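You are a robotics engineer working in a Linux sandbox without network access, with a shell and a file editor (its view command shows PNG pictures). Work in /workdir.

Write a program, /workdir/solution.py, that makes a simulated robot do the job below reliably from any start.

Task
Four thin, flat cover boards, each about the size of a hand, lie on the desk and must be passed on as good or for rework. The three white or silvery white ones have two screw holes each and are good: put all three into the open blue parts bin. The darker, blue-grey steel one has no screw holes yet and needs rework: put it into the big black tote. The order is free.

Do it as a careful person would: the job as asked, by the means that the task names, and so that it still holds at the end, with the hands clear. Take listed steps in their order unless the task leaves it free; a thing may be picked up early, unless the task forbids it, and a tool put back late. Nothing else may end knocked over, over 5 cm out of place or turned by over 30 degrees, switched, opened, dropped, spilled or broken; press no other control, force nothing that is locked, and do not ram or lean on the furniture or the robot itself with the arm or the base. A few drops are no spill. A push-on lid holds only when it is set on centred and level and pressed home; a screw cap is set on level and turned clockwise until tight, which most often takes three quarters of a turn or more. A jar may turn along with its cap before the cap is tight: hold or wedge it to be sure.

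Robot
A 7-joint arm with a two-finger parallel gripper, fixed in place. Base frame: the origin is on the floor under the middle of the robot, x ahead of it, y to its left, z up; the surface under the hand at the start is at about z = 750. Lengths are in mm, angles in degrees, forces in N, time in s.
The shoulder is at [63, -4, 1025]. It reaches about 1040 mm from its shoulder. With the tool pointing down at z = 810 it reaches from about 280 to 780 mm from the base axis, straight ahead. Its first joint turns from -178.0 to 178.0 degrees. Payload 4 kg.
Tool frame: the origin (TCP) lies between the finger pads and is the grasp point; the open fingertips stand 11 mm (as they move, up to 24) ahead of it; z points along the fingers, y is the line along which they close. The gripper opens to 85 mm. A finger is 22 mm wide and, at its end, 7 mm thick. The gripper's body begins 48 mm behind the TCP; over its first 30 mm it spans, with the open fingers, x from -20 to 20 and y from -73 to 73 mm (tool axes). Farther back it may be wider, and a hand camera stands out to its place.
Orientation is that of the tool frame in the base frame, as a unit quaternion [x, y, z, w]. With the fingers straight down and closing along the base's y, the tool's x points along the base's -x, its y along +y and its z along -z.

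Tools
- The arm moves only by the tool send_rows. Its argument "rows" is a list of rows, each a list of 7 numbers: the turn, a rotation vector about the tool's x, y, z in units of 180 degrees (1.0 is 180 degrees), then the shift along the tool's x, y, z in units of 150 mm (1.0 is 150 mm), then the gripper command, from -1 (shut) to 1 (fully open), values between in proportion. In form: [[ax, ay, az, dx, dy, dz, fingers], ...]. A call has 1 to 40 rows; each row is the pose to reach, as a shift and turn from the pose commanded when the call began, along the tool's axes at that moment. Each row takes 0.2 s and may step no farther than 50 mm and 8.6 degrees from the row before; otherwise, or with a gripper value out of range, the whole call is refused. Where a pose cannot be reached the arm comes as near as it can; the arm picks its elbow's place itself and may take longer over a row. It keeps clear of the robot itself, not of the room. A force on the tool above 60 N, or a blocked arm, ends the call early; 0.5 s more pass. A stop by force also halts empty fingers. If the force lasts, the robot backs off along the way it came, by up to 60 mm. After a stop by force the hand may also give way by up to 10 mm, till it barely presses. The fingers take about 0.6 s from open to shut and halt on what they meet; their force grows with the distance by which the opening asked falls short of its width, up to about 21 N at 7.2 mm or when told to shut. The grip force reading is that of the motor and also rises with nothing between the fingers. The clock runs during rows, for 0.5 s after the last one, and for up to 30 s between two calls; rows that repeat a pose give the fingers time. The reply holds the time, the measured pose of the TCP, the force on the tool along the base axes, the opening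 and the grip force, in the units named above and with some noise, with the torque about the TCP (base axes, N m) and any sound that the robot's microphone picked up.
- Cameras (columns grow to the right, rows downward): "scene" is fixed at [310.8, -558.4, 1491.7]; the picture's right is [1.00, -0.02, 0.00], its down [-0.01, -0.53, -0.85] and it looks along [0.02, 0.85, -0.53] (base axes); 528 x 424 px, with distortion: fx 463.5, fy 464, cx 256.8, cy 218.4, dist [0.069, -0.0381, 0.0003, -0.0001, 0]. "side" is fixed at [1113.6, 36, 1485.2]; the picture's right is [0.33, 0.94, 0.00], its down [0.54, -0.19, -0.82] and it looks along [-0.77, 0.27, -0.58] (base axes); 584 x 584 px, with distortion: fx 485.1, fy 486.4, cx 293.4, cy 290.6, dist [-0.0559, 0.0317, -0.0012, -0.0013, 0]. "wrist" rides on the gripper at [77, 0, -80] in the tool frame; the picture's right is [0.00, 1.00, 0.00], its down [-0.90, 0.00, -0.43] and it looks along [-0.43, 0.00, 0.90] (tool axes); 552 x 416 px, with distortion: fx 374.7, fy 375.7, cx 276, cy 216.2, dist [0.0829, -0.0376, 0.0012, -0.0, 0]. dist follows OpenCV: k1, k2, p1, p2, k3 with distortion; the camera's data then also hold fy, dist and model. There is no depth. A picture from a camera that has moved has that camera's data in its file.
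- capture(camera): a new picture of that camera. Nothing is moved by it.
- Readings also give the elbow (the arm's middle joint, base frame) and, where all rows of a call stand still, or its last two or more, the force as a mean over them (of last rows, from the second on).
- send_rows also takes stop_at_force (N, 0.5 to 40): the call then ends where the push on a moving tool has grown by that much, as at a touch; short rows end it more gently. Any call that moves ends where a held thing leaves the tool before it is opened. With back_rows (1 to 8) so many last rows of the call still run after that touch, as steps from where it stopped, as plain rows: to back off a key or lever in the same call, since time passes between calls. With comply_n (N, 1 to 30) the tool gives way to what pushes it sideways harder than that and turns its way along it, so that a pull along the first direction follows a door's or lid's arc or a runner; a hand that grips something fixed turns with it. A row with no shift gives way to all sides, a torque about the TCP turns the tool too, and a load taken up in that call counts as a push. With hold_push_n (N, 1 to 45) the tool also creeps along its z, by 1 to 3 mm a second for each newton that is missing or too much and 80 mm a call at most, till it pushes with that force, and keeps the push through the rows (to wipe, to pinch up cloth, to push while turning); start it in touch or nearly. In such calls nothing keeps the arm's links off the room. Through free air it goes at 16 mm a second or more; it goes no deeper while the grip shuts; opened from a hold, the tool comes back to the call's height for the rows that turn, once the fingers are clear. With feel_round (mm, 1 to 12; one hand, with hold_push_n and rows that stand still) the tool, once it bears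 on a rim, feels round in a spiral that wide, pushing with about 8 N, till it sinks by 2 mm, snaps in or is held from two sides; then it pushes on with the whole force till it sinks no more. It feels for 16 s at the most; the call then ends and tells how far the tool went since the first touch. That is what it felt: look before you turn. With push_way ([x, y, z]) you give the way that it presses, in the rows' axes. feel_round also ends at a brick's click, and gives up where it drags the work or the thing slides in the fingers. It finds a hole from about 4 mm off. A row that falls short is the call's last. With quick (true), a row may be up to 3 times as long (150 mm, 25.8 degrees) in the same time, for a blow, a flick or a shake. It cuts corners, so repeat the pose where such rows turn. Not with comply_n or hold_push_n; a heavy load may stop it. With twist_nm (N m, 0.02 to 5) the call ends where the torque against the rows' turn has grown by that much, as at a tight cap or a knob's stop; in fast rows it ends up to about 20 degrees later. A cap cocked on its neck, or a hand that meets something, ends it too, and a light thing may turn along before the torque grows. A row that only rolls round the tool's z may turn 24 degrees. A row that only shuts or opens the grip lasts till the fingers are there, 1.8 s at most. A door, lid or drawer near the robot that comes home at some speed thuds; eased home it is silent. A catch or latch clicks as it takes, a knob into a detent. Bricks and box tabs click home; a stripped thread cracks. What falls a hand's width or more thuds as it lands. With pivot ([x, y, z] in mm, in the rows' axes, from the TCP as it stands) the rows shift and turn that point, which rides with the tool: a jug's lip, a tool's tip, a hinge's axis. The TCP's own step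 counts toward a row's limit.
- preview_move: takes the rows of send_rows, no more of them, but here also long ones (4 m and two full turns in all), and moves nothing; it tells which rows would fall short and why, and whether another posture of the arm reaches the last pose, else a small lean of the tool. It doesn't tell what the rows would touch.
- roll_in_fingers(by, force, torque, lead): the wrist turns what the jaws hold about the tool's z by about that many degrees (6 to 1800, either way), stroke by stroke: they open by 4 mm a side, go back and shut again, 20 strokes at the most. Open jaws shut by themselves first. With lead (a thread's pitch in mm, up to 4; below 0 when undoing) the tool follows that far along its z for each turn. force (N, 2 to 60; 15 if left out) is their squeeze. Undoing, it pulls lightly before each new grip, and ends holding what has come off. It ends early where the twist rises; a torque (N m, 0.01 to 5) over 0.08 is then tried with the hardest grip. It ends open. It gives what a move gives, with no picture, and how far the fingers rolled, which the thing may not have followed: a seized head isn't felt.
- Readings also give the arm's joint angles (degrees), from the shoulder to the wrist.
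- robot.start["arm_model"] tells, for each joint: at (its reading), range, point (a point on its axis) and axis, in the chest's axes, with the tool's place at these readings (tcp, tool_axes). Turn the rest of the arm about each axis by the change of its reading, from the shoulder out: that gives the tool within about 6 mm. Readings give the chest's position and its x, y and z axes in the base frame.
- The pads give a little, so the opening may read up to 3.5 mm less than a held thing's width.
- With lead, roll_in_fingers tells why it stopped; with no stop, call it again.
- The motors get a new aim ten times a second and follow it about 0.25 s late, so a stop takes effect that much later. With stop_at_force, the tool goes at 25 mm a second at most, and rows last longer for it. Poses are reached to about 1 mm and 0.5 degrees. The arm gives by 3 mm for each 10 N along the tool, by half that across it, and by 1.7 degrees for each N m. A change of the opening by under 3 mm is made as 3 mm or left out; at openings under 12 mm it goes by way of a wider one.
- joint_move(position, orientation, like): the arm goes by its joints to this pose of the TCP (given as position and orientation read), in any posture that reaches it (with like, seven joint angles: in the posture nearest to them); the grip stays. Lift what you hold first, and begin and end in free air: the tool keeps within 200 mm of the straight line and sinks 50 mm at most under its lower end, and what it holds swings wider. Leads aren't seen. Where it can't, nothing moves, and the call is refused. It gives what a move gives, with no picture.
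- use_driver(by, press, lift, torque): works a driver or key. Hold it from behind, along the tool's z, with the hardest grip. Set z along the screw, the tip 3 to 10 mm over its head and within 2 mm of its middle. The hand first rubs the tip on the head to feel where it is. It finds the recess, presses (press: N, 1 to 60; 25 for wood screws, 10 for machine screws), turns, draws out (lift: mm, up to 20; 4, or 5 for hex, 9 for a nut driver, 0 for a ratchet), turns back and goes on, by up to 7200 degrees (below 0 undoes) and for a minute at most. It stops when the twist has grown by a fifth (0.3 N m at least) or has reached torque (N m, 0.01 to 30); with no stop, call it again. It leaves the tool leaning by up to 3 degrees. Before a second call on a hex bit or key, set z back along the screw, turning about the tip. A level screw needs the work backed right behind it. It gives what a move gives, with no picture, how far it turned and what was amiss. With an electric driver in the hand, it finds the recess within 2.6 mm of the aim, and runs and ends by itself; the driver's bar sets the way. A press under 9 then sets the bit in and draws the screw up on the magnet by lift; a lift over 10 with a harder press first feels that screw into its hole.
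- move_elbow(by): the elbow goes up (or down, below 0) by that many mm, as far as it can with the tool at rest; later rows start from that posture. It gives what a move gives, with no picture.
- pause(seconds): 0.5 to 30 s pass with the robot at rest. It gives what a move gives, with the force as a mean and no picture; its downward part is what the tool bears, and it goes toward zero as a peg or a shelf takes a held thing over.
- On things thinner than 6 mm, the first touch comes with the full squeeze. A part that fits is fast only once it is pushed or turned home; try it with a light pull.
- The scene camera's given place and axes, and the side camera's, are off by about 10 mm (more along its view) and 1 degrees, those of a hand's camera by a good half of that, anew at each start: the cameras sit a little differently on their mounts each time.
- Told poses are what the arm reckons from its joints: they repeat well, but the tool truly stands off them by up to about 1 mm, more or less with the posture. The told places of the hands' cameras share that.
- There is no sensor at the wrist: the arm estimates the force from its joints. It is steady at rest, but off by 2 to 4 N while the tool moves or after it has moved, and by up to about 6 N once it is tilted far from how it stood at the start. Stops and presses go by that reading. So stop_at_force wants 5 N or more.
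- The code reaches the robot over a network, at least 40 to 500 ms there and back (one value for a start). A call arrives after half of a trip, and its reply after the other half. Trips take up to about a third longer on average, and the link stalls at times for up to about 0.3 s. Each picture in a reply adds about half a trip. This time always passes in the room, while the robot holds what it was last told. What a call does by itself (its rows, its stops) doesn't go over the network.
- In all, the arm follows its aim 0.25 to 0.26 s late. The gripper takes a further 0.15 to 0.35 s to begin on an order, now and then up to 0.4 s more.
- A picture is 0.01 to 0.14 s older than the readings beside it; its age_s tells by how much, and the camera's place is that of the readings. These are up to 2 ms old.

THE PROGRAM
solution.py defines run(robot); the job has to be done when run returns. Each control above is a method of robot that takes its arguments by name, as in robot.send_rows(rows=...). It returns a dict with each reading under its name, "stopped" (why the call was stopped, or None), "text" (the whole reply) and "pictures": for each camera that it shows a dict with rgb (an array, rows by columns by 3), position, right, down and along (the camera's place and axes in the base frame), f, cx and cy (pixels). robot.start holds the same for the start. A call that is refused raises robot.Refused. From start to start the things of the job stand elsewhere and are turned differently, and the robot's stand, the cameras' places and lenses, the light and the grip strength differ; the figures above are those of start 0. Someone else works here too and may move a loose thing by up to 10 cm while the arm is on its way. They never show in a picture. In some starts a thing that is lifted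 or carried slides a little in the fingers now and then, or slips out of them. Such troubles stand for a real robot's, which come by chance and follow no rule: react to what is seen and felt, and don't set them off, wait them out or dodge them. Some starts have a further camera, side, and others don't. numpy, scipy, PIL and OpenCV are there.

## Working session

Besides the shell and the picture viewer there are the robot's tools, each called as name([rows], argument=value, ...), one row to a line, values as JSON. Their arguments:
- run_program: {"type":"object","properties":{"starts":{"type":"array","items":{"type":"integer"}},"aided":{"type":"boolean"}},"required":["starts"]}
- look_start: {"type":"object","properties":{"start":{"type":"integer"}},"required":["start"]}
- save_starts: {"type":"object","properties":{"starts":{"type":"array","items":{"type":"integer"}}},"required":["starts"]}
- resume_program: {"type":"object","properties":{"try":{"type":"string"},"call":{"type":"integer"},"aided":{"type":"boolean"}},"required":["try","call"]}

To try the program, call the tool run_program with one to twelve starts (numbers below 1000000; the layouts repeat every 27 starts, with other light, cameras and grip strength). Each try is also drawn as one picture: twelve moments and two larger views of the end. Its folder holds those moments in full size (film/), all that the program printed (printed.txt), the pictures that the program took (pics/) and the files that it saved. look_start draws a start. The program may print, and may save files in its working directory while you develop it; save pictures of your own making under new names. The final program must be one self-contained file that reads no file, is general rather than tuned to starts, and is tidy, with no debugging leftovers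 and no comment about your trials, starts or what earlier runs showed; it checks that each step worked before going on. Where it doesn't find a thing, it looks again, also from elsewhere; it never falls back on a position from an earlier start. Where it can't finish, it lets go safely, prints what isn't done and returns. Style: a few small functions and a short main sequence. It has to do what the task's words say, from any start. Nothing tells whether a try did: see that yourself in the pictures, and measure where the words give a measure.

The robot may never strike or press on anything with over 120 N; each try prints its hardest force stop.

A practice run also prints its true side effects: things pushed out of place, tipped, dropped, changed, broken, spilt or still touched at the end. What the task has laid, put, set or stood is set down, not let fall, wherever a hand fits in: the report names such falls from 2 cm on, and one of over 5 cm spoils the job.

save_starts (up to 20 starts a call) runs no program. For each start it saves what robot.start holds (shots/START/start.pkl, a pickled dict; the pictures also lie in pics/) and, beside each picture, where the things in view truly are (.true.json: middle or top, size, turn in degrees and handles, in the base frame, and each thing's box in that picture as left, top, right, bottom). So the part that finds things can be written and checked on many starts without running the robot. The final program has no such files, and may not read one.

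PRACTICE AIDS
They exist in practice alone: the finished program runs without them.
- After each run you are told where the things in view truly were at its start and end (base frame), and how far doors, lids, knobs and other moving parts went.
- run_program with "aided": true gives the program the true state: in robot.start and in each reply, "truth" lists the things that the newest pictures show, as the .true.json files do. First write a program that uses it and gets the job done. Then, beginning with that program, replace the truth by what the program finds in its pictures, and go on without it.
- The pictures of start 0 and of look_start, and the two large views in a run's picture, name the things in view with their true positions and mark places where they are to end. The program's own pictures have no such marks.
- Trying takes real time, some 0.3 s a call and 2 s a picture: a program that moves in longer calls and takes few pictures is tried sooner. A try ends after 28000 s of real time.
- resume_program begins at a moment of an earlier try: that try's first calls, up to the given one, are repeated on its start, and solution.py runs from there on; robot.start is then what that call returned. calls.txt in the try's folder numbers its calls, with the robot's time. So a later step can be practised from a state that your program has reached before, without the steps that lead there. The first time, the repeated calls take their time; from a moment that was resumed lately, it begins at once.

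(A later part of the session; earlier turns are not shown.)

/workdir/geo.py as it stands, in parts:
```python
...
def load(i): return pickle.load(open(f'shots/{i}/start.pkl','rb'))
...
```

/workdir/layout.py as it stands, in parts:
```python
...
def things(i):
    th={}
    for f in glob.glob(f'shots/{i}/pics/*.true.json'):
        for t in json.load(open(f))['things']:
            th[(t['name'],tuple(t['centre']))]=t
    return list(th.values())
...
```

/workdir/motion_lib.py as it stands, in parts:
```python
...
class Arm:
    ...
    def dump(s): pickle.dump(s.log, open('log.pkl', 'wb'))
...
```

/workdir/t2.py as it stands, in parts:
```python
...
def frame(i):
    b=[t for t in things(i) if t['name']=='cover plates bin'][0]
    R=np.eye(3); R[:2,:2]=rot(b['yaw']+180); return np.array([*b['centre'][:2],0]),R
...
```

```bash
cd /workdir && ls && cat geo.py mont.py layout.py t2.py showlog.py && cat motion_lib.py && ls runs
```

```text
explore_lib.py
geo.py
layout.py
mont.py
motion_lib.py
pics
runs
shots
showlog.py
solution.py
start0
summ.py
t1.py
t2.py
v
import numpy as np, cv2, pickle
from scipy.spatial.transform import Rotation as Rot
def proj(c,P):
    P=np.asarray(P,float); d=P-c['position']
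    z=d@c['along']; x=d@c['right']/z; y=d@c['down']/z
    k1,k2,p1,p2,k3=c['dist']; r=x*x+y*y; g=1+k1*r+k2*r*r+k3*r**3
    return np.stack([c['f']*(x*g+2*p1*x*y+p2*(r+2*x*x))+c['cx'], c['fy']*(y*g+p1*(r+2*y*y)+2*p2*x*y)+c['cy']],-1)
def ray(c,uv):
    K=np.array([[c['f'],0,c['cx']],[0,c['fy'],c['cy']],[0,0,1]])
    n=cv2.undistortPoints(np.array(uv,float).reshape(-1,1,2),K,np.array(c['dist'],float)).reshape(-1,2)
    return n[:,:1]*c['right']+n[:,1:]*c['down']+c['along']
def load(i): return pickle.load(open(f'shots/{i}/start.pkl','rb'))
def ortho(c,o,a,b,ra,rb,s=1):
    A,B=np.meshgrid(np.arange(*ra,1/s),np.arange(*rb,1/s))
    uv=proj(c,np.array(o)+A[...,None]*np.array(a)+B[...,None]*np.array(b)).astype(np.float32)
    return cv2.remap(c['rgb'],uv[...,0],uv[...,1],cv2.INTER_CUBIC)[:,:,::-1].copy()
def grid(im,ra,rb,s,step=50):
    for a in range(int(np.ceil(ra[0]/step))*step,ra[1],step):
        x=int((a-ra[0])*s); im[::4,x]=(0,255,255); cv2.putText(im,str(a),(x,12),0,.4,(0,0,255))
    for b in range(int(np.ceil(rb[0]/step))*step,rb[1],step):
        y=int((b-rb[0])*s); im[y,::4]=(0,255,255); cv2.putText(im,str(b),(0,y),0,.4,(0,0,255))
    return im
import cv2, numpy as np, sys, pickle
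def montage(ims, cols, w=None):
    h=max(i.shape[0] for i in ims); w=max(i.shape[1] for i in ims)
    rows=(len(ims)+cols-1)//cols
    M=np.zeros((rows*h,cols*w,3),np.uint8)
    for k,i in enumerate(ims):
        M[k//cols*h:k//cols*h+i.shape[0],k%cols*w:k%cols*w+i.shape[1]]=i
    return M
if __name__=='__main__':
  for cam in ['scene','wrist','side']:
    for b in range(3):
        ims=[]
        for i in range(b*9,b*9+9):
            s=pickle.load(open(f'shots/{i}/start.pkl','rb'))
            im=np.ascontiguousarray(s['pictures'][cam]['rgb'][:,:,::-1]); cv2.putText(im,str(i),(5,25),0,0.9,(0,255,255),2); ims.append(im)
        cv2.imwrite(f'v/{cam}{b}.jpg',montage(ims,3))
import pickle, json, glob, numpy as np, cv2
from mont import montage
def things(i):
    th={}
    for f in glob.glob(f'shots/{i}/pics/*.true.json'):
        for t in json.load(open(f))['things']:
            th[(t['name'],tuple(t['centre']))]=t
    return list(th.values())
def rot(a): a=np.radians(a); return np.array([[np.cos(a),-np.sin(a)],[np.sin(a),np.cos(a)]])
if __name__=='__main__':
  ims=[]; names=set()
  for i in range(27):
    T=things(i); b=[t for t in T if t['name']=='cover plates bin'][0]
    R=rot(b['yaw']+180); o=np.array(b['centre'][:2])
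    D=lambda p:(np.array(p[:2])-o)@R
    s=f"{i:2d} base {D([60,0]).round()}"
    im=np.full((330,420,3),255,np.uint8)
    P=lambda q:(int(330-q[1]*0.33),int(70-q[0]*0.33))
    for t in T:
        if t['name'] not in names and 'plate' not in t['name']: names.add(t['name']); print('  *',t['name'],D(t['centre']).round(),t['centre'][2],t.get('size'),t.get('yaw',0)-b['yaw']-180)
        if t['name'] in('black storage tote','purple cordless drill') : s+=f" {t['name'][:5]} {D(t['centre']).round()} {(t['yaw']-b['yaw'])%180:.0f}"
        if 'size' in t:
            c=D(t['centre']); r=rot(t['yaw']-b['yaw']-180); q=[P(c+r@(np.array(t['size'][:2])*k/2)) for k in np.array([[1,1],[1,-1],[-1,-1],[-1,1]])]
            cv2.polylines(im,[np.array(q)],True,(255,0,0) if 'steel' in t['name'] else (0,0,0))
    cv2.circle(im,P(D([60,0])),5,(0,0,255)); cv2.putText(im,str(i),(5,20),0,.6,(0,0,255))
    cv2.line(im,P((-285,900)),P((-285,-300)),(0,128,0)); cv2.line(im,P((-128-8,190)),P((-128-8,-60)),(255,0,255),2)
    ims.append(im); print(s)
  cv2.imwrite('v/lay.png',montage(ims[:16],4)); cv2.imwrite('v/lay2.png',montage(ims[16:],4))
from geo import *
from mont import montage
from layout import things, rot
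def frame(i):
    b=[t for t in things(i) if t['name']=='cover plates bin'][0]
    R=np.eye(3); R[:2,:2]=rot(b['yaw']+180); return np.array([*b['centre'][:2],0]),R
if __name__=='__main__':
  L=[]
  for i in range(40):
    s=load(i); o,R=frame(i); p=o+R@[-172,10,880]
    for n in ['scene','side','wrist']:
        c=s['pictures'][n]; d=p-c['position']; r=np.linalg.norm(d); d=d@R/r
        uv=proj(c,[p+[0,0,100],p-[0,0,100],p+R@[0,130,60],p+R@[0,-90,60]])
        if (uv>0).all() and (uv<c['rgb'].shape[1::-1]).all(): L.append((i,n,d,r))
  ims=[]
  for i,n,d,r in sorted(L,key=lambda l:-abs(l[2][0]))[:4]:
    s=load(i); o,R=frame(i); print(i,n,d.round(2),r)
    ra,rb=(-130,200),(-1020,-720)
    im=ortho(s['pictures'][n],o+R@[-170,-21,0]+R@[0,21,0],R@[-.087,.996,0],[0,0,-1],ra,rb,1.3)
    ims.append(grid(im,ra,rb,1.3))
  for i,n,d,r in sorted(L,key=lambda l:-abs(l[2][2]))[:4]:
    s=load(i); o,R=frame(i); print(i,n,d.round(2),r)
    ra,rb=(-130,200),(-300,0)
    im=ortho(s['pictures'][n],o+[0,0,943],R@[0,1,0],R@[1,0,0],ra,rb,1.3)
    ims.append(grid(im,ra,rb,1.3))
  for i,n,d,r in sorted(L,key=lambda l:-abs(l[2][1]))[:4]:
    s=load(i); o,R=frame(i); print(i,n,d.round(2),r)
    ra,rb=(-250,300),(-1270,-740)
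    im=ortho(s['pictures'][n],o+R@[0,-200 if d[1]>0 else 510,0],R@[1,0,0],[0,0,-1],ra,rb,.75)
    ims.append(grid(im,ra,rb,.75))
  cv2.imwrite('v/drill.png',montage(ims,4))
import sys, pickle, cv2, numpy as np
from mont import montage
L=pickle.load(open(sys.argv[1]+'/log.pkl','rb')); sel=sys.argv[2:]
ims=[]
for t,s in L:
    if sel and t not in sel: continue
    for n,c in (s.get('pictures') or {}).items():
        im=np.ascontiguousarray(c['rgb'][:,:,::-1]); cv2.putText(im,t,(5,25),0,0.8,(0,255,255),2); ims.append(im)
cv2.imwrite('v/log.jpg',montage(ims,3))
import numpy as np, pickle
from scipy.spatial.transform import Rotation as Rot
norm = np.linalg.norm
SH = np.array([60., 0, 1025])
def bearing(p): return np.degrees(np.arctan2(p[1], p[0] - 60))
def wrap(a, period=360): return (a + period / 2) % period - period / 2
def frames(Q):
    Q = np.atleast_2d(Q); p = Q[:, :3]
    R = Rot.from_euler('ZYX', np.c_[Q[:, 3:5], np.full(len(Q), 180)], degrees=True)
    axis = np.cross(p - SH, [0, 0, 1]); axis /= norm(axis, axis=1, keepdims=True)
    for _ in range(6):
        over = np.maximum(norm(p - 310 * R.apply([0, 0, 1]) - SH, axis=1) - 729, 0)
        R = Rot.from_rotvec(axis * over[:, None] / 310) * R
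    return p, R
class Arm:
    def __init__(s, robot):
        s.r = robot; s.st = robot.start; s.grip = 1; s.log = [('start', dict(robot.start))]
        p = np.array(s.st['position']); x = Rot.from_quat(s.st['orientation']).apply([1, 0, 0]); j = s.st['joint angles'][6]
        s.q = np.r_[p, bearing(p) + j + wrap(np.degrees(np.arctan2(x[1], x[0])) - bearing(p) - j), 0]
    def go(s, p, yaw, lean=0, step=35, width=None, **kw):
        if width is not None: s.grip = width / 42.5 - 1
        q = np.r_[p, bearing(p) + wrap(yaw - bearing(p)), lean]
        n = int(max(norm((q - s.q)[:3]) / step, norm((q - s.q)[3:]) / 6)) + 1
        Q = np.linspace(s.q, q, n + 1)[1:]
        if not kw: Q = np.r_[Q, [q]]
        for i in range(0, len(Q), 40):
            P, R = frames(Q[i:i + 40]); R0 = Rot.from_quat(s.st['orientation']).inv()
            s.st = s.r.send_rows(rows=np.c_[(R0 * R).as_rotvec() / np.pi, R0.apply(P - s.st['position']) / 150, np.full(len(P), s.grip)].tolist(), **kw)
        s.q = q
        err = norm(np.array(s.st['position']) - p)
        if s.st['stopped']: s.q[:3] = s.st['position']
        if s.st['stopped'] or err > 3 or kw: print('   err %.1f' % err, s.st['position'], s.st['force'], [round(j) for j in s.st['joint angles']], (s.st['stopped'] or '')[:70])
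    def shot(s, tag):
        r = s.r.capture(camera='wrist'); s.log.append((tag, {**s.st, **r})); return r
    def look(s, pt, h, yaw, lean, tag):
        R = Rot.from_euler('ZYX', [yaw, lean, 180], degrees=True); d = R.apply([-.43, 0, .9])
        s.go(pt - d * h / -d[2] - R.apply([77, 0, -80]), yaw, lean); return s.shot(tag)
    def dump(s): pickle.dump(s.log, open('log.pkl', 'wb'))
def desk_frame(truth):
    b = [t for t in truth if t['name'] == 'cover plates bin'][0]
    a = wrap(b['yaw'] + 180); R = Rot.from_euler('z', a, degrees=True); o = np.array([*b['centre'][:2], 0])
    return (lambda u, v, z: o + R.apply([u, v, z])), a
003_start21
004_start21
005_start21
006_start21
007_start12
007_start13
007_start16
007_start20
007_start48
007_start7
008_start48
009_start12
009_start21
009_start48
010_start13
010_start14
010_start15
010_start17
010_start18
010_start21
010_start22
010_start26
010_start3
010_start6
```

```bash
cd /workdir && cat solution.py | tail -150
```

```text
import numpy as np, pickle
from scipy.spatial.transform import Rotation as Rot
norm = np.linalg.norm
SH = np.array([60., 0, 1025])
def bearing(p): return np.degrees(np.arctan2(p[1], p[0] - 60))
def wrap(a, period=360): return (a + period / 2) % period - period / 2
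def frames(Q):
    Q = np.atleast_2d(Q); p = Q[:, :3]
    R = Rot.from_euler('ZYX', np.c_[Q[:, 3:5], np.full(len(Q), 180)], degrees=True)
    axis = np.cross(p - SH, [0, 0, 1]); axis /= norm(axis, axis=1, keepdims=True)
    for _ in range(6):
        over = np.maximum(norm(p - 310 * R.apply([0, 0, 1]) - SH, axis=1) - 729, 0)
        R = Rot.from_rotvec(axis * over[:, None] / 310) * R
    return p, R
class Arm:
    def __init__(s, robot):
        s.r = robot; s.st = robot.start; s.grip = 1; s.log = [('start', dict(robot.start))]
        p = np.array(s.st['position']); x = Rot.from_quat(s.st['orientation']).apply([1, 0, 0]); j = s.st['joint angles'][6]
        s.q = np.r_[p, bearing(p) + j + wrap(np.degrees(np.arctan2(x[1], x[0])) - bearing(p) - j), 0]
    def go(s, p, yaw, lean=0, step=35, width=None, **kw):
        if width is not None: s.grip = width / 42.5 - 1
        q = np.r_[p, bearing(p) + wrap(yaw - bearing(p)), lean]
        n = int(max(norm((q - s.q)[:3]) / step, norm((q - s.q)[3:]) / 6)) + 1
        Q = np.linspace(s.q, q, n + 1)[1:]
        if not kw: Q = np.r_[Q, [q]]
        for i in range(0, len(Q), 40):
            P, R = frames(Q[i:i + 40]); R0 = Rot.from_quat(s.st['orientation']).inv()
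            s.st = s.r.send_rows(rows=np.c_[(R0 * R).as_rotvec() / np.pi, R0.apply(P - s.st['position']) / 150, np.full(len(P), s.grip)].tolist(), **kw)
        s.q = q
        err = norm(np.array(s.st['position']) - p)
        if s.st['stopped']: s.q[:3] = s.st['position']
        if s.st['stopped'] or err > 3 or kw: print('   err %.1f' % err, s.st['position'], s.st['force'], [round(j) for j in s.st['joint angles']], (s.st['stopped'] or '')[:70])
    def shot(s, tag):
        r = s.r.capture(camera='wrist'); s.log.append((tag, {**s.st, **r})); return r
    def look(s, pt, h, yaw, lean, tag):
        R = Rot.from_euler('ZYX', [yaw, lean, 180], degrees=True); d = R.apply([-.43, 0, .9])
        s.go(pt - d * h / -d[2] - R.apply([77, 0, -80]), yaw, lean); return s.shot(tag)
    def dump(s): pickle.dump(s.log, open('log.pkl', 'wb'))
def desk_frame(truth):
    b = [t for t in truth if t['name'] == 'cover plates bin'][0]
    a = wrap(b['yaw'] + 180); R = Rot.from_euler('z', a, degrees=True); o = np.array([*b['centre'][:2], 0])
    return (lambda u, v, z: o + R.apply([u, v, z])), a
def run(robot):
    a = Arm(robot); T = robot.start['truth']; D, A = desk_frame(T)
    c = robot.start['pictures']['scene']; az0 = bearing(c['position'] + c['along'] * (750 - c['position'][2]) / c['along'][2])
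    try:
        for k, d in enumerate((45, 10, -25)):
            az = np.radians(az0 + d); a.go(np.array([60 + 390 * np.cos(az), 390 * np.sin(az), 1170]), az0 + d + 140); a.shot(f'sweep{k}')
        b = D(0, 0, 800); a.look(b, 430, bearing(b) + 20, -25, 'bin') if False else None
        a.look(D(-20, 40, 800), 400, A + 90, 0, 'bin')
        P = np.array([t['centre'] for t in T if t['name'].endswith('plate')]); m = P.mean(0)
        a.look(m, 430, bearing(m), -25, 'over')
        t = np.array([t['centre'] for t in T if 'tote' in t['name']][0]); t[2] = 800
        a.look(t, 400, bearing(t), -28, 'tote')
        a.look(m, 430, bearing(m) - 70, -10, 'over2')
        t = [t for t in T if 'steel blank' in t['name']][0]; y = A + 20 + wrap(t['yaw'] - A - 20, 180)
        g = np.array([*t['centre'][:2], 0]) - 32 * np.array([np.cos(np.radians(y)), np.sin(np.radians(y)), 0])
        a.go(g + [0, 0, 1000], y)
        a.go(g + [0, 0, 890], y); a.shot('near'); a.go(g + [0, 0, 790], y); a.shot('hover')
    finally:
        a.dump()
```

```bash
cd /workdir && python showlog.py runs/010_start21 && cp v/log.jpg v/log21.jpg && python showlog.py runs/010_start14 && cp v/log.jpg v/log14.jpg
```

```text
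(no output)
```

View /workdir/v/log21.jpg

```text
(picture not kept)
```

View /workdir/v/log14.jpg

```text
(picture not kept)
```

```bash
cd /workdir && cat > solution.py <<'EOF'
import numpy as np, pickle
from scipy.spatial.transform import Rotation, Slerp
norm = np.linalg.norm
SH = np.array([60., 0, 1025])
def bearing(p): return np.degrees(np.arctan2(p[1], p[0] - 60))
def wrap(a, period=360): return (a + period / 2) % period - period / 2
def unit(a): return np.array([np.cos(np.radians(a)), np.sin(np.radians(a)), 0])
def frames(Q):
    Q = np.atleast_2d(Q); p = Q[:, :3]
    R = Rotation.from_euler('ZYX', np.c_[Q[:, 3:5], np.full(len(Q), 180)], degrees=True)
    axis = np.cross(p - SH, [0, 0, 1]); axis /= norm(axis, axis=1, keepdims=True)
    for _ in range(6):
        over = np.maximum(norm(p - 310 * R.apply([0, 0, 1]) - SH, axis=1) - 729, 0)
        R = Rotation.from_rotvec(axis * over[:, None] / 310) * R
    return p, R
class Arm:
    def __init__(s, robot):
        s.r = robot; s.st = robot.start; s.w = 80; s.log = []
        p = np.array(s.st['position']); x = Rotation.from_quat(s.st['orientation']).apply([1, 0, 0]); j = s.st['joint angles'][6]
        s.q = np.r_[p, bearing(p) + j + wrap(np.degrees(np.arctan2(x[1], x[0])) - bearing(p) - j), 0]
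    def go(s, p, yaw, lean=0, step=35, w=None, tag=None, hold=1, **kw):
        if w is not None: s.w = w
        q = np.r_[p, bearing(p) + wrap(yaw - bearing(p)), lean]
        P, R = frames(np.linspace(s.q, q, 20)[1:])
        P = np.vstack([s.st['position'], P]); R = Rotation.concatenate([Rotation.from_quat([s.st['orientation']]), R])
        m = np.r_[0, np.cumsum(np.maximum(norm(np.diff(P, axis=0), axis=1) / step, (R[:-1].inv() * R[1:]).magnitude() / .12) + 1e-6)]
        at = np.r_[np.linspace(0, m[-1], int(m[-1]) + 2)[1:], [m[-1]] * hold]
        P = np.stack([np.interp(at, m, c) for c in P.T], 1); R = Slerp(m, R)(at)
        for i in range(0, len(P), 40):
            R0 = Rotation.from_quat(s.st['orientation']).inv(); p_, r_ = P[i:i + 40], R[i:i + 40]
            s.st = s.r.send_rows(rows=np.c_[(R0 * r_).as_rotvec() / np.pi, R0.apply(p_ - s.st['position']) / 150, np.full(len(p_), s.w / 42.5 - 1)].tolist(), **kw)
            if s.st['stopped']: break
        s.q = q
        if s.st['stopped']: s.q[:3] = s.st['position']
        if tag or s.st['stopped']: print(' ', tag, s.st['position'], s.st['force'], s.st['grip_width'], s.st['gripper_force'], (s.st['stopped'] or '')[:60])
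    def truth(s, name):
        r = s.r.capture(camera='wrist'); s.log.append(('x', {**s.st, **r}))
        r2 = s.r.capture(camera='scene')
        t = min([t for t in r['truth'] + r2['truth'] if t['name'] == name['name']], key=lambda t: norm(np.subtract(t['centre'], name['centre'])))
        print('  true', t['name'], t['centre'], t.get('yaw'), t.get('tilt')); return t
def run(robot):
    a = Arm(robot); T = robot.start['truth']
    b = [t for t in T if t['name'] == 'cover plates bin'][0]; A = wrap(b['yaw'] + 180)
    P = [t for t in T if t['name'].endswith('plate')]
    P.sort(key=lambda t: -np.dot(t['centre'], unit(A + 90)))
    steel = [t for t in P if 'steel blank' in t['name']][0]; white = [t for t in P if t is not steel][0]
    try:
        for t, lean in ((steel, 0), (white, -25)):
            c = np.array(t['centre']); c[2] = 0; y = bearing(c); print('drag', t['name'], t['centre'], lean)
            a.go(c + [0, 0, 1000], y, 0, w=20); a.go(c + [0, 0, 800], y, lean)
            tip = c + 24 * np.sin(np.radians(lean)) * unit(y)
            a.go(tip + [0, 0, 800], y, lean)
            a.go(tip + [0, 0, 765], y, lean, step=3, stop_at_force=6, tag='touch')
            p = np.array(a.st['position']); d = 30 * unit(A + 90)
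            a.go(p + d - [0, 0, 1], y, lean, step=8, tag='dragged')
            a.go(p + d + [0, 0, 60], y, lean, w=80); t = a.truth(t)
            c = np.array(t['centre']); c[2] = 0
            y = t['yaw'] + (0 if t is steel or 'steel blank' in t['name'] else 90); y = A + wrap(y - A, 180); lean = -25
            L = np.radians(25); g = c - 30 * unit(y) - (16 * np.cos(L) * 0 + 16 * np.sin(L) - 11 * np.cos(L) + 4) * unit(y)
            a.go(g + [0, 0, 830], y, 0); a.go(g + [0, 0, 790], y, lean)
            a.go(g + [0, 0, 755], y, lean, step=2.5, stop_at_force=6, tag='touch')
            p = np.array(a.st['position']); back = -1.5 * frames(a.q)[1].apply([0, 0, 1])[0]
            a.go(p + back, y, lean, w=58, hold=5, tag='shut')
            a.go(p + [0, 0, 60], y, lean, step=15, tag='lift'); a.truth(t)
            a.go(p + [0, 0, 100], y + 40, lean); a.go(p + [0, 0, 60], y, 0, tag='upright'); a.truth(t)
            a.go(p + [0, 0, -15], y, 0, step=3, stop_at_force=8, tag='down'); a.truth(t)
            a.go(np.array(a.st['position']), y, 0, w=78, hold=4, tag='open'); a.go(p + [0, 0, 200], y, 0); a.truth(t)
    finally:
        pickle.dump(a.log, open('log.pkl', 'wb'))
EOF
python - <<'EOF'
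from t2 import *
for i in (7,16):
    o,R=frame(i)
    for t in things(i):
        if t['name'].endswith('plate'): print(i,t['name'],((np.array(t['centre'])-o)@R).round(),t['yaw'])
EOF
```

```text
7 blank cover plate [-102.  313.  752.] -136.0
7 steel blank plate [ 41. 397. 751.] -46.0
7 blank cover plate [ -5. 230. 752.] -135.0
7 blank cover plate [-218.  216.  752.] -113.0
16 blank cover plate [-172.  409.  752.] 139.0
16 steel blank plate [-25. 397. 751.] -43.0
16 blank cover plate [-54. 246. 752.] 5.0
16 blank cover plate [-196.  206.  752.] -171.0
```

run_program(starts=[7], aided=true)

```text
start 7: the program ran to its end; ended at 81 s after 52 calls; force stops 0; side effects: none; picture: runs/011_start7/film.png
truly, at the start (base frame, mm): blank cover plate middle [467.0, 414.0, 752.0], turned -136.0 degrees; cover plates bin middle [760.0, 265.0, 795.0], turned -135.0 degrees; steel blank plate middle [508.0, 575.0, 751.0], turned -46.0 degrees; black storage tote middle [110.0, 739.0, 835.0], turned -132.0 degrees; blank cover plate middle [594.0, 424.0, 752.0], turned -135.0 degrees; blank cover plate middle [453.0, 264.0, 752.0], turned -113.0 degrees; heat shrink sleeve middle [221.0, 550.0, 752.0], turned -43.0 degrees; heat shrink sleeve middle [276.0, 506.0, 752.0], turned -69.0 degrees; heat shrink sleeve middle [233.0, 566.0, 752.0], turned -47.0 degrees
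truly, at the end (base frame, mm): blank cover plate middle [462.0, 420.0, 752.0], turned -136.0 degrees; cover plates bin middle [760.0, 265.0, 795.0], turned -135.0 degrees; steel blank plate middle [507.0, 580.0, 751.0], turned -46.0 degrees; black storage tote middle [110.0, 739.0, 835.0], turned -132.0 degrees; blank cover plate middle [594.0, 424.0, 752.0], turned -135.0 degrees; blank cover plate middle [453.0, 264.0, 752.0], turned -113.0 degrees; purple cordless drill chuck middle [590.0, 185.0, 943.0], turned to -0.0 degrees (shut 0.0, open 360.0); camera monitor middle [769.0, 493.0, 1000.0], turned -45.0 degrees; heat shrink sleeve middle [300.0, 539.0, 752.0], turned -77.0 degrees; heat shrink sleeve middle [288.0, 523.0, 752.0], turned -73.0 degrees; heat shrink sleeve middle [312.0, 555.0, 752.0], turned -81.0 degrees; heat shrink sleeve middle [276.0, 506.0, 752.0], turned -69.0 degrees; black test lead middle [301.0, 580.0, 752.0]; purple cordless drill middle [655.0, 130.0, 883.0], turned -130.0 degrees; purple cordless drill direction switch middle [673.0, 116.0, 975.0], turned to 20.0 degrees (shut -20.0, open 20.0); heat shrink sleeve middle [245.0, 583.0, 752.0], turned -51.0 degrees
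truly, parts that move: purple cordless drill chuck turns from 0 (shut) to 360 (open) degrees: -0 at the start, -0 to -0 on the way, -0 at the end; purple cordless drill direction switch turns from -20 (shut) to 20 (open) degrees: 20 at the start, 20 to 20 on the way, 20 at the end
drag steel blank plate [508.0, 575.0, 751.0] 0
  touch [507.5, 575.1, 777.4] [-1.3, 0.1, 1.0] 19.6 0.0 stopped in row 11: the force on the tool changed by as much 
  dragged [486.4, 596.5, 777.5] [0.7, -1.1, 1.0] 19.6 0.1 
  true steel blank plate [501.0, 581.0, 751.0] -46.0 0
  touch [522.0, 559.0, 766.4] [-0.5, -1.4, 1.1] 80.4 0.1 stopped in row 13: the force on the tool changed by as much 
  shut [523.5, 558.2, 769.7] [0.2, -2.2, 2.9] 70.0 27.8 
  lift [521.3, 559.1, 824.0] [-0.2, -1.4, -2.9] 70.0 28.0 
  true steel blank plate [504.0, 577.0, 787.0] -47.0 32
  upright [522.1, 558.6, 827.8] [-0.5, 0.6, -0.6] 70.0 28.1 
  true steel blank plate [512.0, 570.0, 790.0] -47.0 41
  down [522.3, 559.9, 772.5] [-0.7, -0.7, -1.7] 62.4 3.8 stopped in row 22: the held thing left the tool; the command
  true steel blank plate [507.0, 580.0, 751.0] -46.0 0
  open [522.3, 559.9, 771.7] [-0.1, 0.0, -0.8] 78.8 0.0 
  true steel blank plate [507.0, 580.0, 751.0] -46.0 0
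drag blank cover plate [467.0, 414.0, 752.0] -25
  touch [460.3, 406.8, 781.5] [-2.0, 0.2, -0.8] 20.0 0.0 stopped in row 9: the force on the tool changed by as much a
  dragged [439.0, 428.2, 781.6] [-0.2, 0.1, 2.7] 20.0 0.3 
  true blank cover plate [459.0, 424.0, 752.0] -136.0 0
  touch [480.3, 402.0, 765.9] [-1.4, -0.4, 1.2] 80.8 0.2 stopped in row 13: the force on the tool changed by as much 
  shut [481.3, 401.1, 769.6] [-0.7, -2.3, 3.5] 70.0 27.8 
  lift [479.5, 402.5, 823.7] [-1.5, -0.9, -0.9] 70.0 28.1 
  true blank cover plate [457.0, 425.0, 806.0] -136.0 0
  upright [481.0, 402.2, 826.5] [0.6, -1.5, -0.7] 70.0 28.5 
  true blank cover plate [466.0, 418.0, 797.0] -136.0 25
  down [479.1, 402.6, 768.2] [0.6, -0.1, 0.7] 70.0 28.2 stopped in row 23: the force on the tool changed by as much 
  true blank cover plate [461.0, 421.0, 752.0] -136.0 0
  open [479.7, 401.9, 767.7] [0.8, -0.3, -0.9] 78.8 0.1 
  true blank cover plate [462.0, 420.0, 752.0] -136.0 0
```

```bash
cd /workdir && python - <<'EOF'
s=open('solution.py').read()
i=s.index("        for t, lean in ((steel, 0)")
s=s[:i]+'''        for t, lean, mode, sg in ((steel, 0, 'pos', 1), (steel, -25, 'push', -1), (white, -25, 'pos', 1), (white, 0, 'push', -1)):
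            t = a.truth(t)
            c = np.array(t['centre']); c[2] = 0; y = bearing(c); print('drag', t['name'], t['centre'], lean, mode)
            a.go(c + [0, 0, 900], y, 0, w=20); a.go(c + [0, 0, 800], y, lean)
            tip = c + (24 * np.sin(np.radians(lean)) - 10 * np.sign(lean)) * unit(y)
            a.go(tip + [0, 0, 800], y, lean)
            a.go(tip + [0, 0, 765], y, lean, step=3, stop_at_force=6, tag='touch')
            p = np.array(a.st['position']); d = -sg * 50 * unit(A)* (1 if t['name']==steel['name'] else .8)
            if mode == 'pos':
                a.go(p - [0, 0, 4], y, lean, step=2, tag='pressed')
                a.go(p + d - [0, 0, 0], y, lean, step=8, tag='dragged')
            else:
                way = frames(a.q)[1].inv().apply([0, 0, -1])[0].tolist()
                a.go(p, y, lean, hold=5, hold_push_n=10, push_way=way, tag='pressed')
                a.go(np.array(a.st['position']) + d, y, lean, step=6, hold_push_n=10, push_way=way, tag='dragged')
            a.go(p + d + [0, 0, 160], y, lean, w=80); t = a.truth(t)
    finally:
        pickle.dump(a.log, open('log.pkl', 'wb'))
'''
open('solution.py','w').write(s)
EOF
```

```text
(no output)
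```

run_program(starts=[7], aided=true)

```text
start 7: the program ran to its end; ended at 57 s after 44 calls; force stops 0; side effects: none; picture: runs/012_start7/film.png
truly, at the start (base frame, mm): blank cover plate middle [467.0, 414.0, 752.0], turned -136.0 degrees; cover plates bin middle [760.0, 265.0, 795.0], turned -135.0 degrees; steel blank plate middle [508.0, 575.0, 751.0], turned -46.0 degrees; black storage tote middle [110.0, 739.0, 835.0], turned -132.0 degrees; blank cover plate middle [594.0, 424.0, 752.0], turned -135.0 degrees; blank cover plate middle [453.0, 264.0, 752.0], turned -113.0 degrees; heat shrink sleeve middle [221.0, 550.0, 752.0], turned -43.0 degrees; heat shrink sleeve middle [276.0, 506.0, 752.0], turned -69.0 degrees; heat shrink sleeve middle [233.0, 566.0, 752.0], turned -47.0 degrees
truly, at the end (base frame, mm): blank cover plate middle [468.0, 415.0, 752.0], turned -137.0 degrees; cover plates bin middle [760.0, 265.0, 795.0], turned -135.0 degrees; steel blank plate middle [510.0, 577.0, 751.0], turned -46.0 degrees; black storage tote middle [110.0, 739.0, 835.0], turned -132.0 degrees; blank cover plate middle [594.0, 424.0, 752.0], turned -135.0 degrees; blank cover plate middle [453.0, 264.0, 752.0], turned -113.0 degrees; purple cordless drill chuck middle [590.0, 185.0, 943.0], turned to -0.0 degrees (shut 0.0, open 360.0); heat shrink sleeve middle [300.0, 539.0, 752.0], turned -77.0 degrees; heat shrink sleeve middle [312.0, 555.0, 752.0], turned -81.0 degrees; heat shrink sleeve middle [288.0, 523.0, 752.0], turned -73.0 degrees; heat shrink sleeve middle [276.0, 506.0, 752.0], turned -69.0 degrees; black test lead middle [301.0, 580.0, 752.0]; camera monitor middle [769.0, 493.0, 1000.0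], turned -45.0 degrees; heat shrink sleeve middle [245.0, 583.0, 752.0], turned -51.0 degrees; heat shrink sleeve middle [257.0, 599.0, 752.0], turned -55.0 degrees; heat shrink sleeve middle [233.0, 566.0, 752.0], turned -47.0 degrees
truly, parts that move: purple cordless drill chuck turns from 0 (shut) to 360 (open) degrees: -0 at the start, -0 to -0 on the way, -0 at the end
  true steel blank plate [508.0, 575.0, 751.0] -46.0 0
drag steel blank plate [508.0, 575.0, 751.0] 0 pos
  touch [508.6, 574.9, 777.3] [-1.2, -0.1, 1.1] 20.0 0.1 stopped in row 11: the force on the tool changed by as much 
  pressed [508.3, 575.7, 777.3] [-2.3, 0.2, 4.6] 20.0 0.0 
  dragged [474.7, 540.1, 777.2] [2.5, 1.5, 3.7] 20.0 0.1 
  true steel blank plate [475.0, 540.0, 751.0] -46.0 0
  true steel blank plate [475.0, 540.0, 751.0] -46.0 0
drag steel blank plate [475.0, 540.0, 751.0] -25 push
  touch [475.7, 540.1, 779.9] [-2.0, -1.6, -1.6] 19.6 0.4 stopped in row 10: the force on the tool changed by as much 
  pressed [475.5, 540.2, 779.6] [-3.8, -4.7, 9.7] 19.6 0.2 
  dragged [509.8, 576.6, 779.5] [-3.1, -4.6, 9.5] 20.0 0.4 
  true steel blank plate [510.0, 577.0, 751.0] -46.0 0
  true blank cover plate [467.0, 414.0, 752.0] -136.0 0
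drag blank cover plate [467.0, 414.0, 752.0] -25 pos
  touch [466.9, 413.9, 781.7] [-2.1, -0.2, -1.0] 19.6 0.0 stopped in row 9: the force on the tool changed by as much a
  pressed [467.1, 414.1, 781.7] [-2.5, -0.7, 5.6] 19.6 0.5 
  dragged [439.4, 386.5, 781.7] [0.5, 1.6, 4.5] 19.6 0.3 
  true blank cover plate [443.0, 391.0, 752.0] -137.0 0
  true blank cover plate [443.0, 391.0, 752.0] -137.0 0
drag blank cover plate [443.0, 391.0, 752.0] 0 push
  touch [442.2, 390.7, 779.4] [-0.8, 0.5, 0.4] 20.0 0.0 stopped in row 10: the force on the tool changed by as much 
  pressed [443.7, 391.9, 779.2] [-2.4, -0.6, 10.2] 20.0 0.1 
  dragged [472.2, 419.8, 779.2] [-4.5, -4.3, 10.6] 20.4 0.1 
  true blank cover plate [468.0, 415.0, 752.0] -137.0 0
```

```bash
cd /workdir && python - <<'EOF'
from geo import *
import collections
for n in ('scene','side','wrist'):
    L=[load(i)['pictures'].get(n) for i in range(40)]; L=[c for c in L if c]
    print(n,len(L),collections.Counter(c.get('model') for c in L), 'f',min(c['f'] for c in L),max(c['f'] for c in L), set(c['rgb'].shape for c in L).__len__(), np.min([c['dist'] for c in L],0),np.max([c['dist'] for c in L],0), 'halfFOV',max(c['cx']/c['f'] for c in L),max(c['cy']/c['f'] for c in L))
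print(load(0)['pictures']['wrist'].keys(), load(0).keys())
print([ (k,v) for k,v in load(0)['arm_model'].items()] if isinstance(load(0)['arm_model'],dict) else load(0)['arm_model'])
import glob
for f in sorted(glob.glob('runs/*/log.pkl')):
    L=pickle.load(open(f,'rb')); print(f,[t for t,s in L][:14], len(L))
EOF
```

```text
scene 40 Counter({'radial': 40}) f 316.7 560.2 1 [ 0.069  -0.0381  0.0003 -0.0001  0.    ] [ 0.069  -0.0381  0.0003 -0.0001  0.    ] halfFOV 0.8108620145247869 0.6896116198294917
side 40 Counter({'radial': 40}) f 415.3 732.6 1 [-0.0559  0.0317 -0.0012 -0.0013  0.    ] [-0.0559  0.0317 -0.0012 -0.0013  0.    ] halfFOV 0.7064772453647965 0.6997351312304358
wrist 40 Counter({'radial': 40}) f 374.7 374.7 1 [ 0.0829 -0.0376  0.0012 -0.      0.    ] [ 0.0829 -0.0376  0.0012 -0.      0.    ] halfFOV 0.7365892714171337 0.5769949292767548
dict_keys(['position', 'right', 'down', 'along', 'f', 'cx', 'cy', 'fy', 'dist', 'model', 'age_s', 'rgb']) dict_keys(['stopped', 'text', 'clock', 'position', 'orientation', 'force', 'moment', 'grip_width', 'gripper_force', 'joint angles', 'elbow', 'chest position', 'chest axes', 'pictures', 'arm_model'])
[('at', [37.02, 13.83, -3.64, 71.88, 0.88, 94.3, 139.51]), ('range', [[-175.0, 175.0], [-126.0, 126.0], [-175.0, 175.0], [2.0, 145.0], [-175.0, 175.0], [-117.0, 117.0], [-175.0, 175.0]]), ('point', [[60.0, 0.0, -128.4], [63.2, -4.3, 0.0], [107.2, 20.9, 204.3], [143.3, 56.0, 408.7], [297.2, 195.8, 424.4], [377.4, 264.5, 432.4], [377.4, 264.7, 265.0]]), ('axis', [[0.0, 0.0, 1.0], [-0.6021, 0.7984, 0.0], [-0.1909, -0.144, -0.971], [-0.65, 0.7598, 0.0152], [-0.7584, -0.6474, -0.0753], [-0.6492, 0.7606, -0.0002], [-0.0004, 0.0, 1.0]]), ('slides', [False, False, False, False, False, False, False]), ('tcp', [377.4, 264.7, 122.9]),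 ('tool_axes', [[-1.0, 0.0, -0.0004], [0.0, 1.0, 0.0], [0.0004, 0.0, -1.0]])]
runs/003_start21/log.pkl ['a', 'a2', 'b', 'bin', 'c', 'tote', 'tote2'] 7
runs/004_start21/log.pkl ['s1', 'bin', 's2', 'pre900', 'pre820', 'pre778', 'touch', 'shut', 'lift', 'lift2', 'overtote', 'intote', 'set', 'open'] 16
runs/005_start21/log.pkl ['l0', 'l1', 'l2', 'l3', 'l4', 'l5', 'l6', 'l7', 'l8', 'l9', 'p0', 'p1', 'p2'] 13
runs/006_start21/log.pkl ['lift', 'lift2', 'overtote', 'intote', 'set', 'open', 'up', 'up2', 'tote1', 'tote2', 'lean', 'touch', 'shut', 'lift'] 15
runs/007_start12/log.pkl ['s1', 's2', 's3', 'x', 'x', 'x', 'x', 'x', 'x', 'x', 'x', 'x', 'x', 'x'] 15
runs/007_start13/log.pkl ['s1', 's2', 's3', 'x', 'x', 'x', 'x', 'x', 'x', 'x', 'x', 'x', 'x', 'x'] 20
runs/007_start16/log.pkl ['s1', 's2', 's3', 'x', 'x', 'x', 'x', 'x', 'x', 'x', 'x', 'x', 'x', 'x'] 21
runs/007_start20/log.pkl ['s1', 's2', 's3', 'x', 'x', 'x', 'x', 'x', 'x', 'x', 'x', 'x', 'x', 'x'] 20
runs/007_start48/log.pkl ['s1', 's2', 's3', 'x', 'x', 'x', 'x', 'x', 'x', 'x', 'x', 'x', 'x', 'x'] 14
runs/007_start7/log.pkl ['s1', 's2', 's3', 'x', 'x', 'x', 'x', 'x', 'x', 'x', 'x', 'x', 'x', 'x'] 21
runs/010_start13/log.pkl ['start', 'sweep0', 'sweep1', 'sweep2', 'bin', 'over', 'tote', 'over2', 'near', 'hover'] 10
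runs/010_start14/log.pkl ['start', 'sweep0', 'sweep1', 'sweep2', 'bin', 'over', 'tote', 'over2', 'near', 'hover'] 10
runs/010_start15/log.pkl ['start', 'sweep0', 'sweep1', 'sweep2', 'bin', 'over', 'tote', 'over2', 'near', 'hover'] 10
runs/010_start17/log.pkl ['start', 'sweep0'] 2
runs/010_start18/log.pkl ['start', 'sweep0'] 2
runs/010_start21/log.pkl ['start', 'sweep0', 'sweep1', 'sweep2', 'bin', 'over', 'tote', 'over2', 'near', 'hover'] 10
runs/010_start22/log.pkl ['start', 'sweep0'] 2
runs/010_start26/log.pkl ['start', 'sweep0', 'sweep1', 'sweep2', 'bin', 'over', 'tote', 'over2', 'near', 'hover'] 10
runs/010_start3/log.pkl ['start', 'sweep0'] 2
runs/010_start6/log.pkl ['start', 'sweep0', 'sweep1', 'sweep2', 'bin', 'over', 'tote', 'over2', 'near', 'hover'] 10
runs/011_start7/log.pkl ['x', 'x', 'x', 'x', 'x', 'x', 'x', 'x', 'x', 'x'] 10
runs/012_start7/log.pkl ['x', 'x', 'x', 'x', 'x', 'x', 'x', 'x'] 8
```

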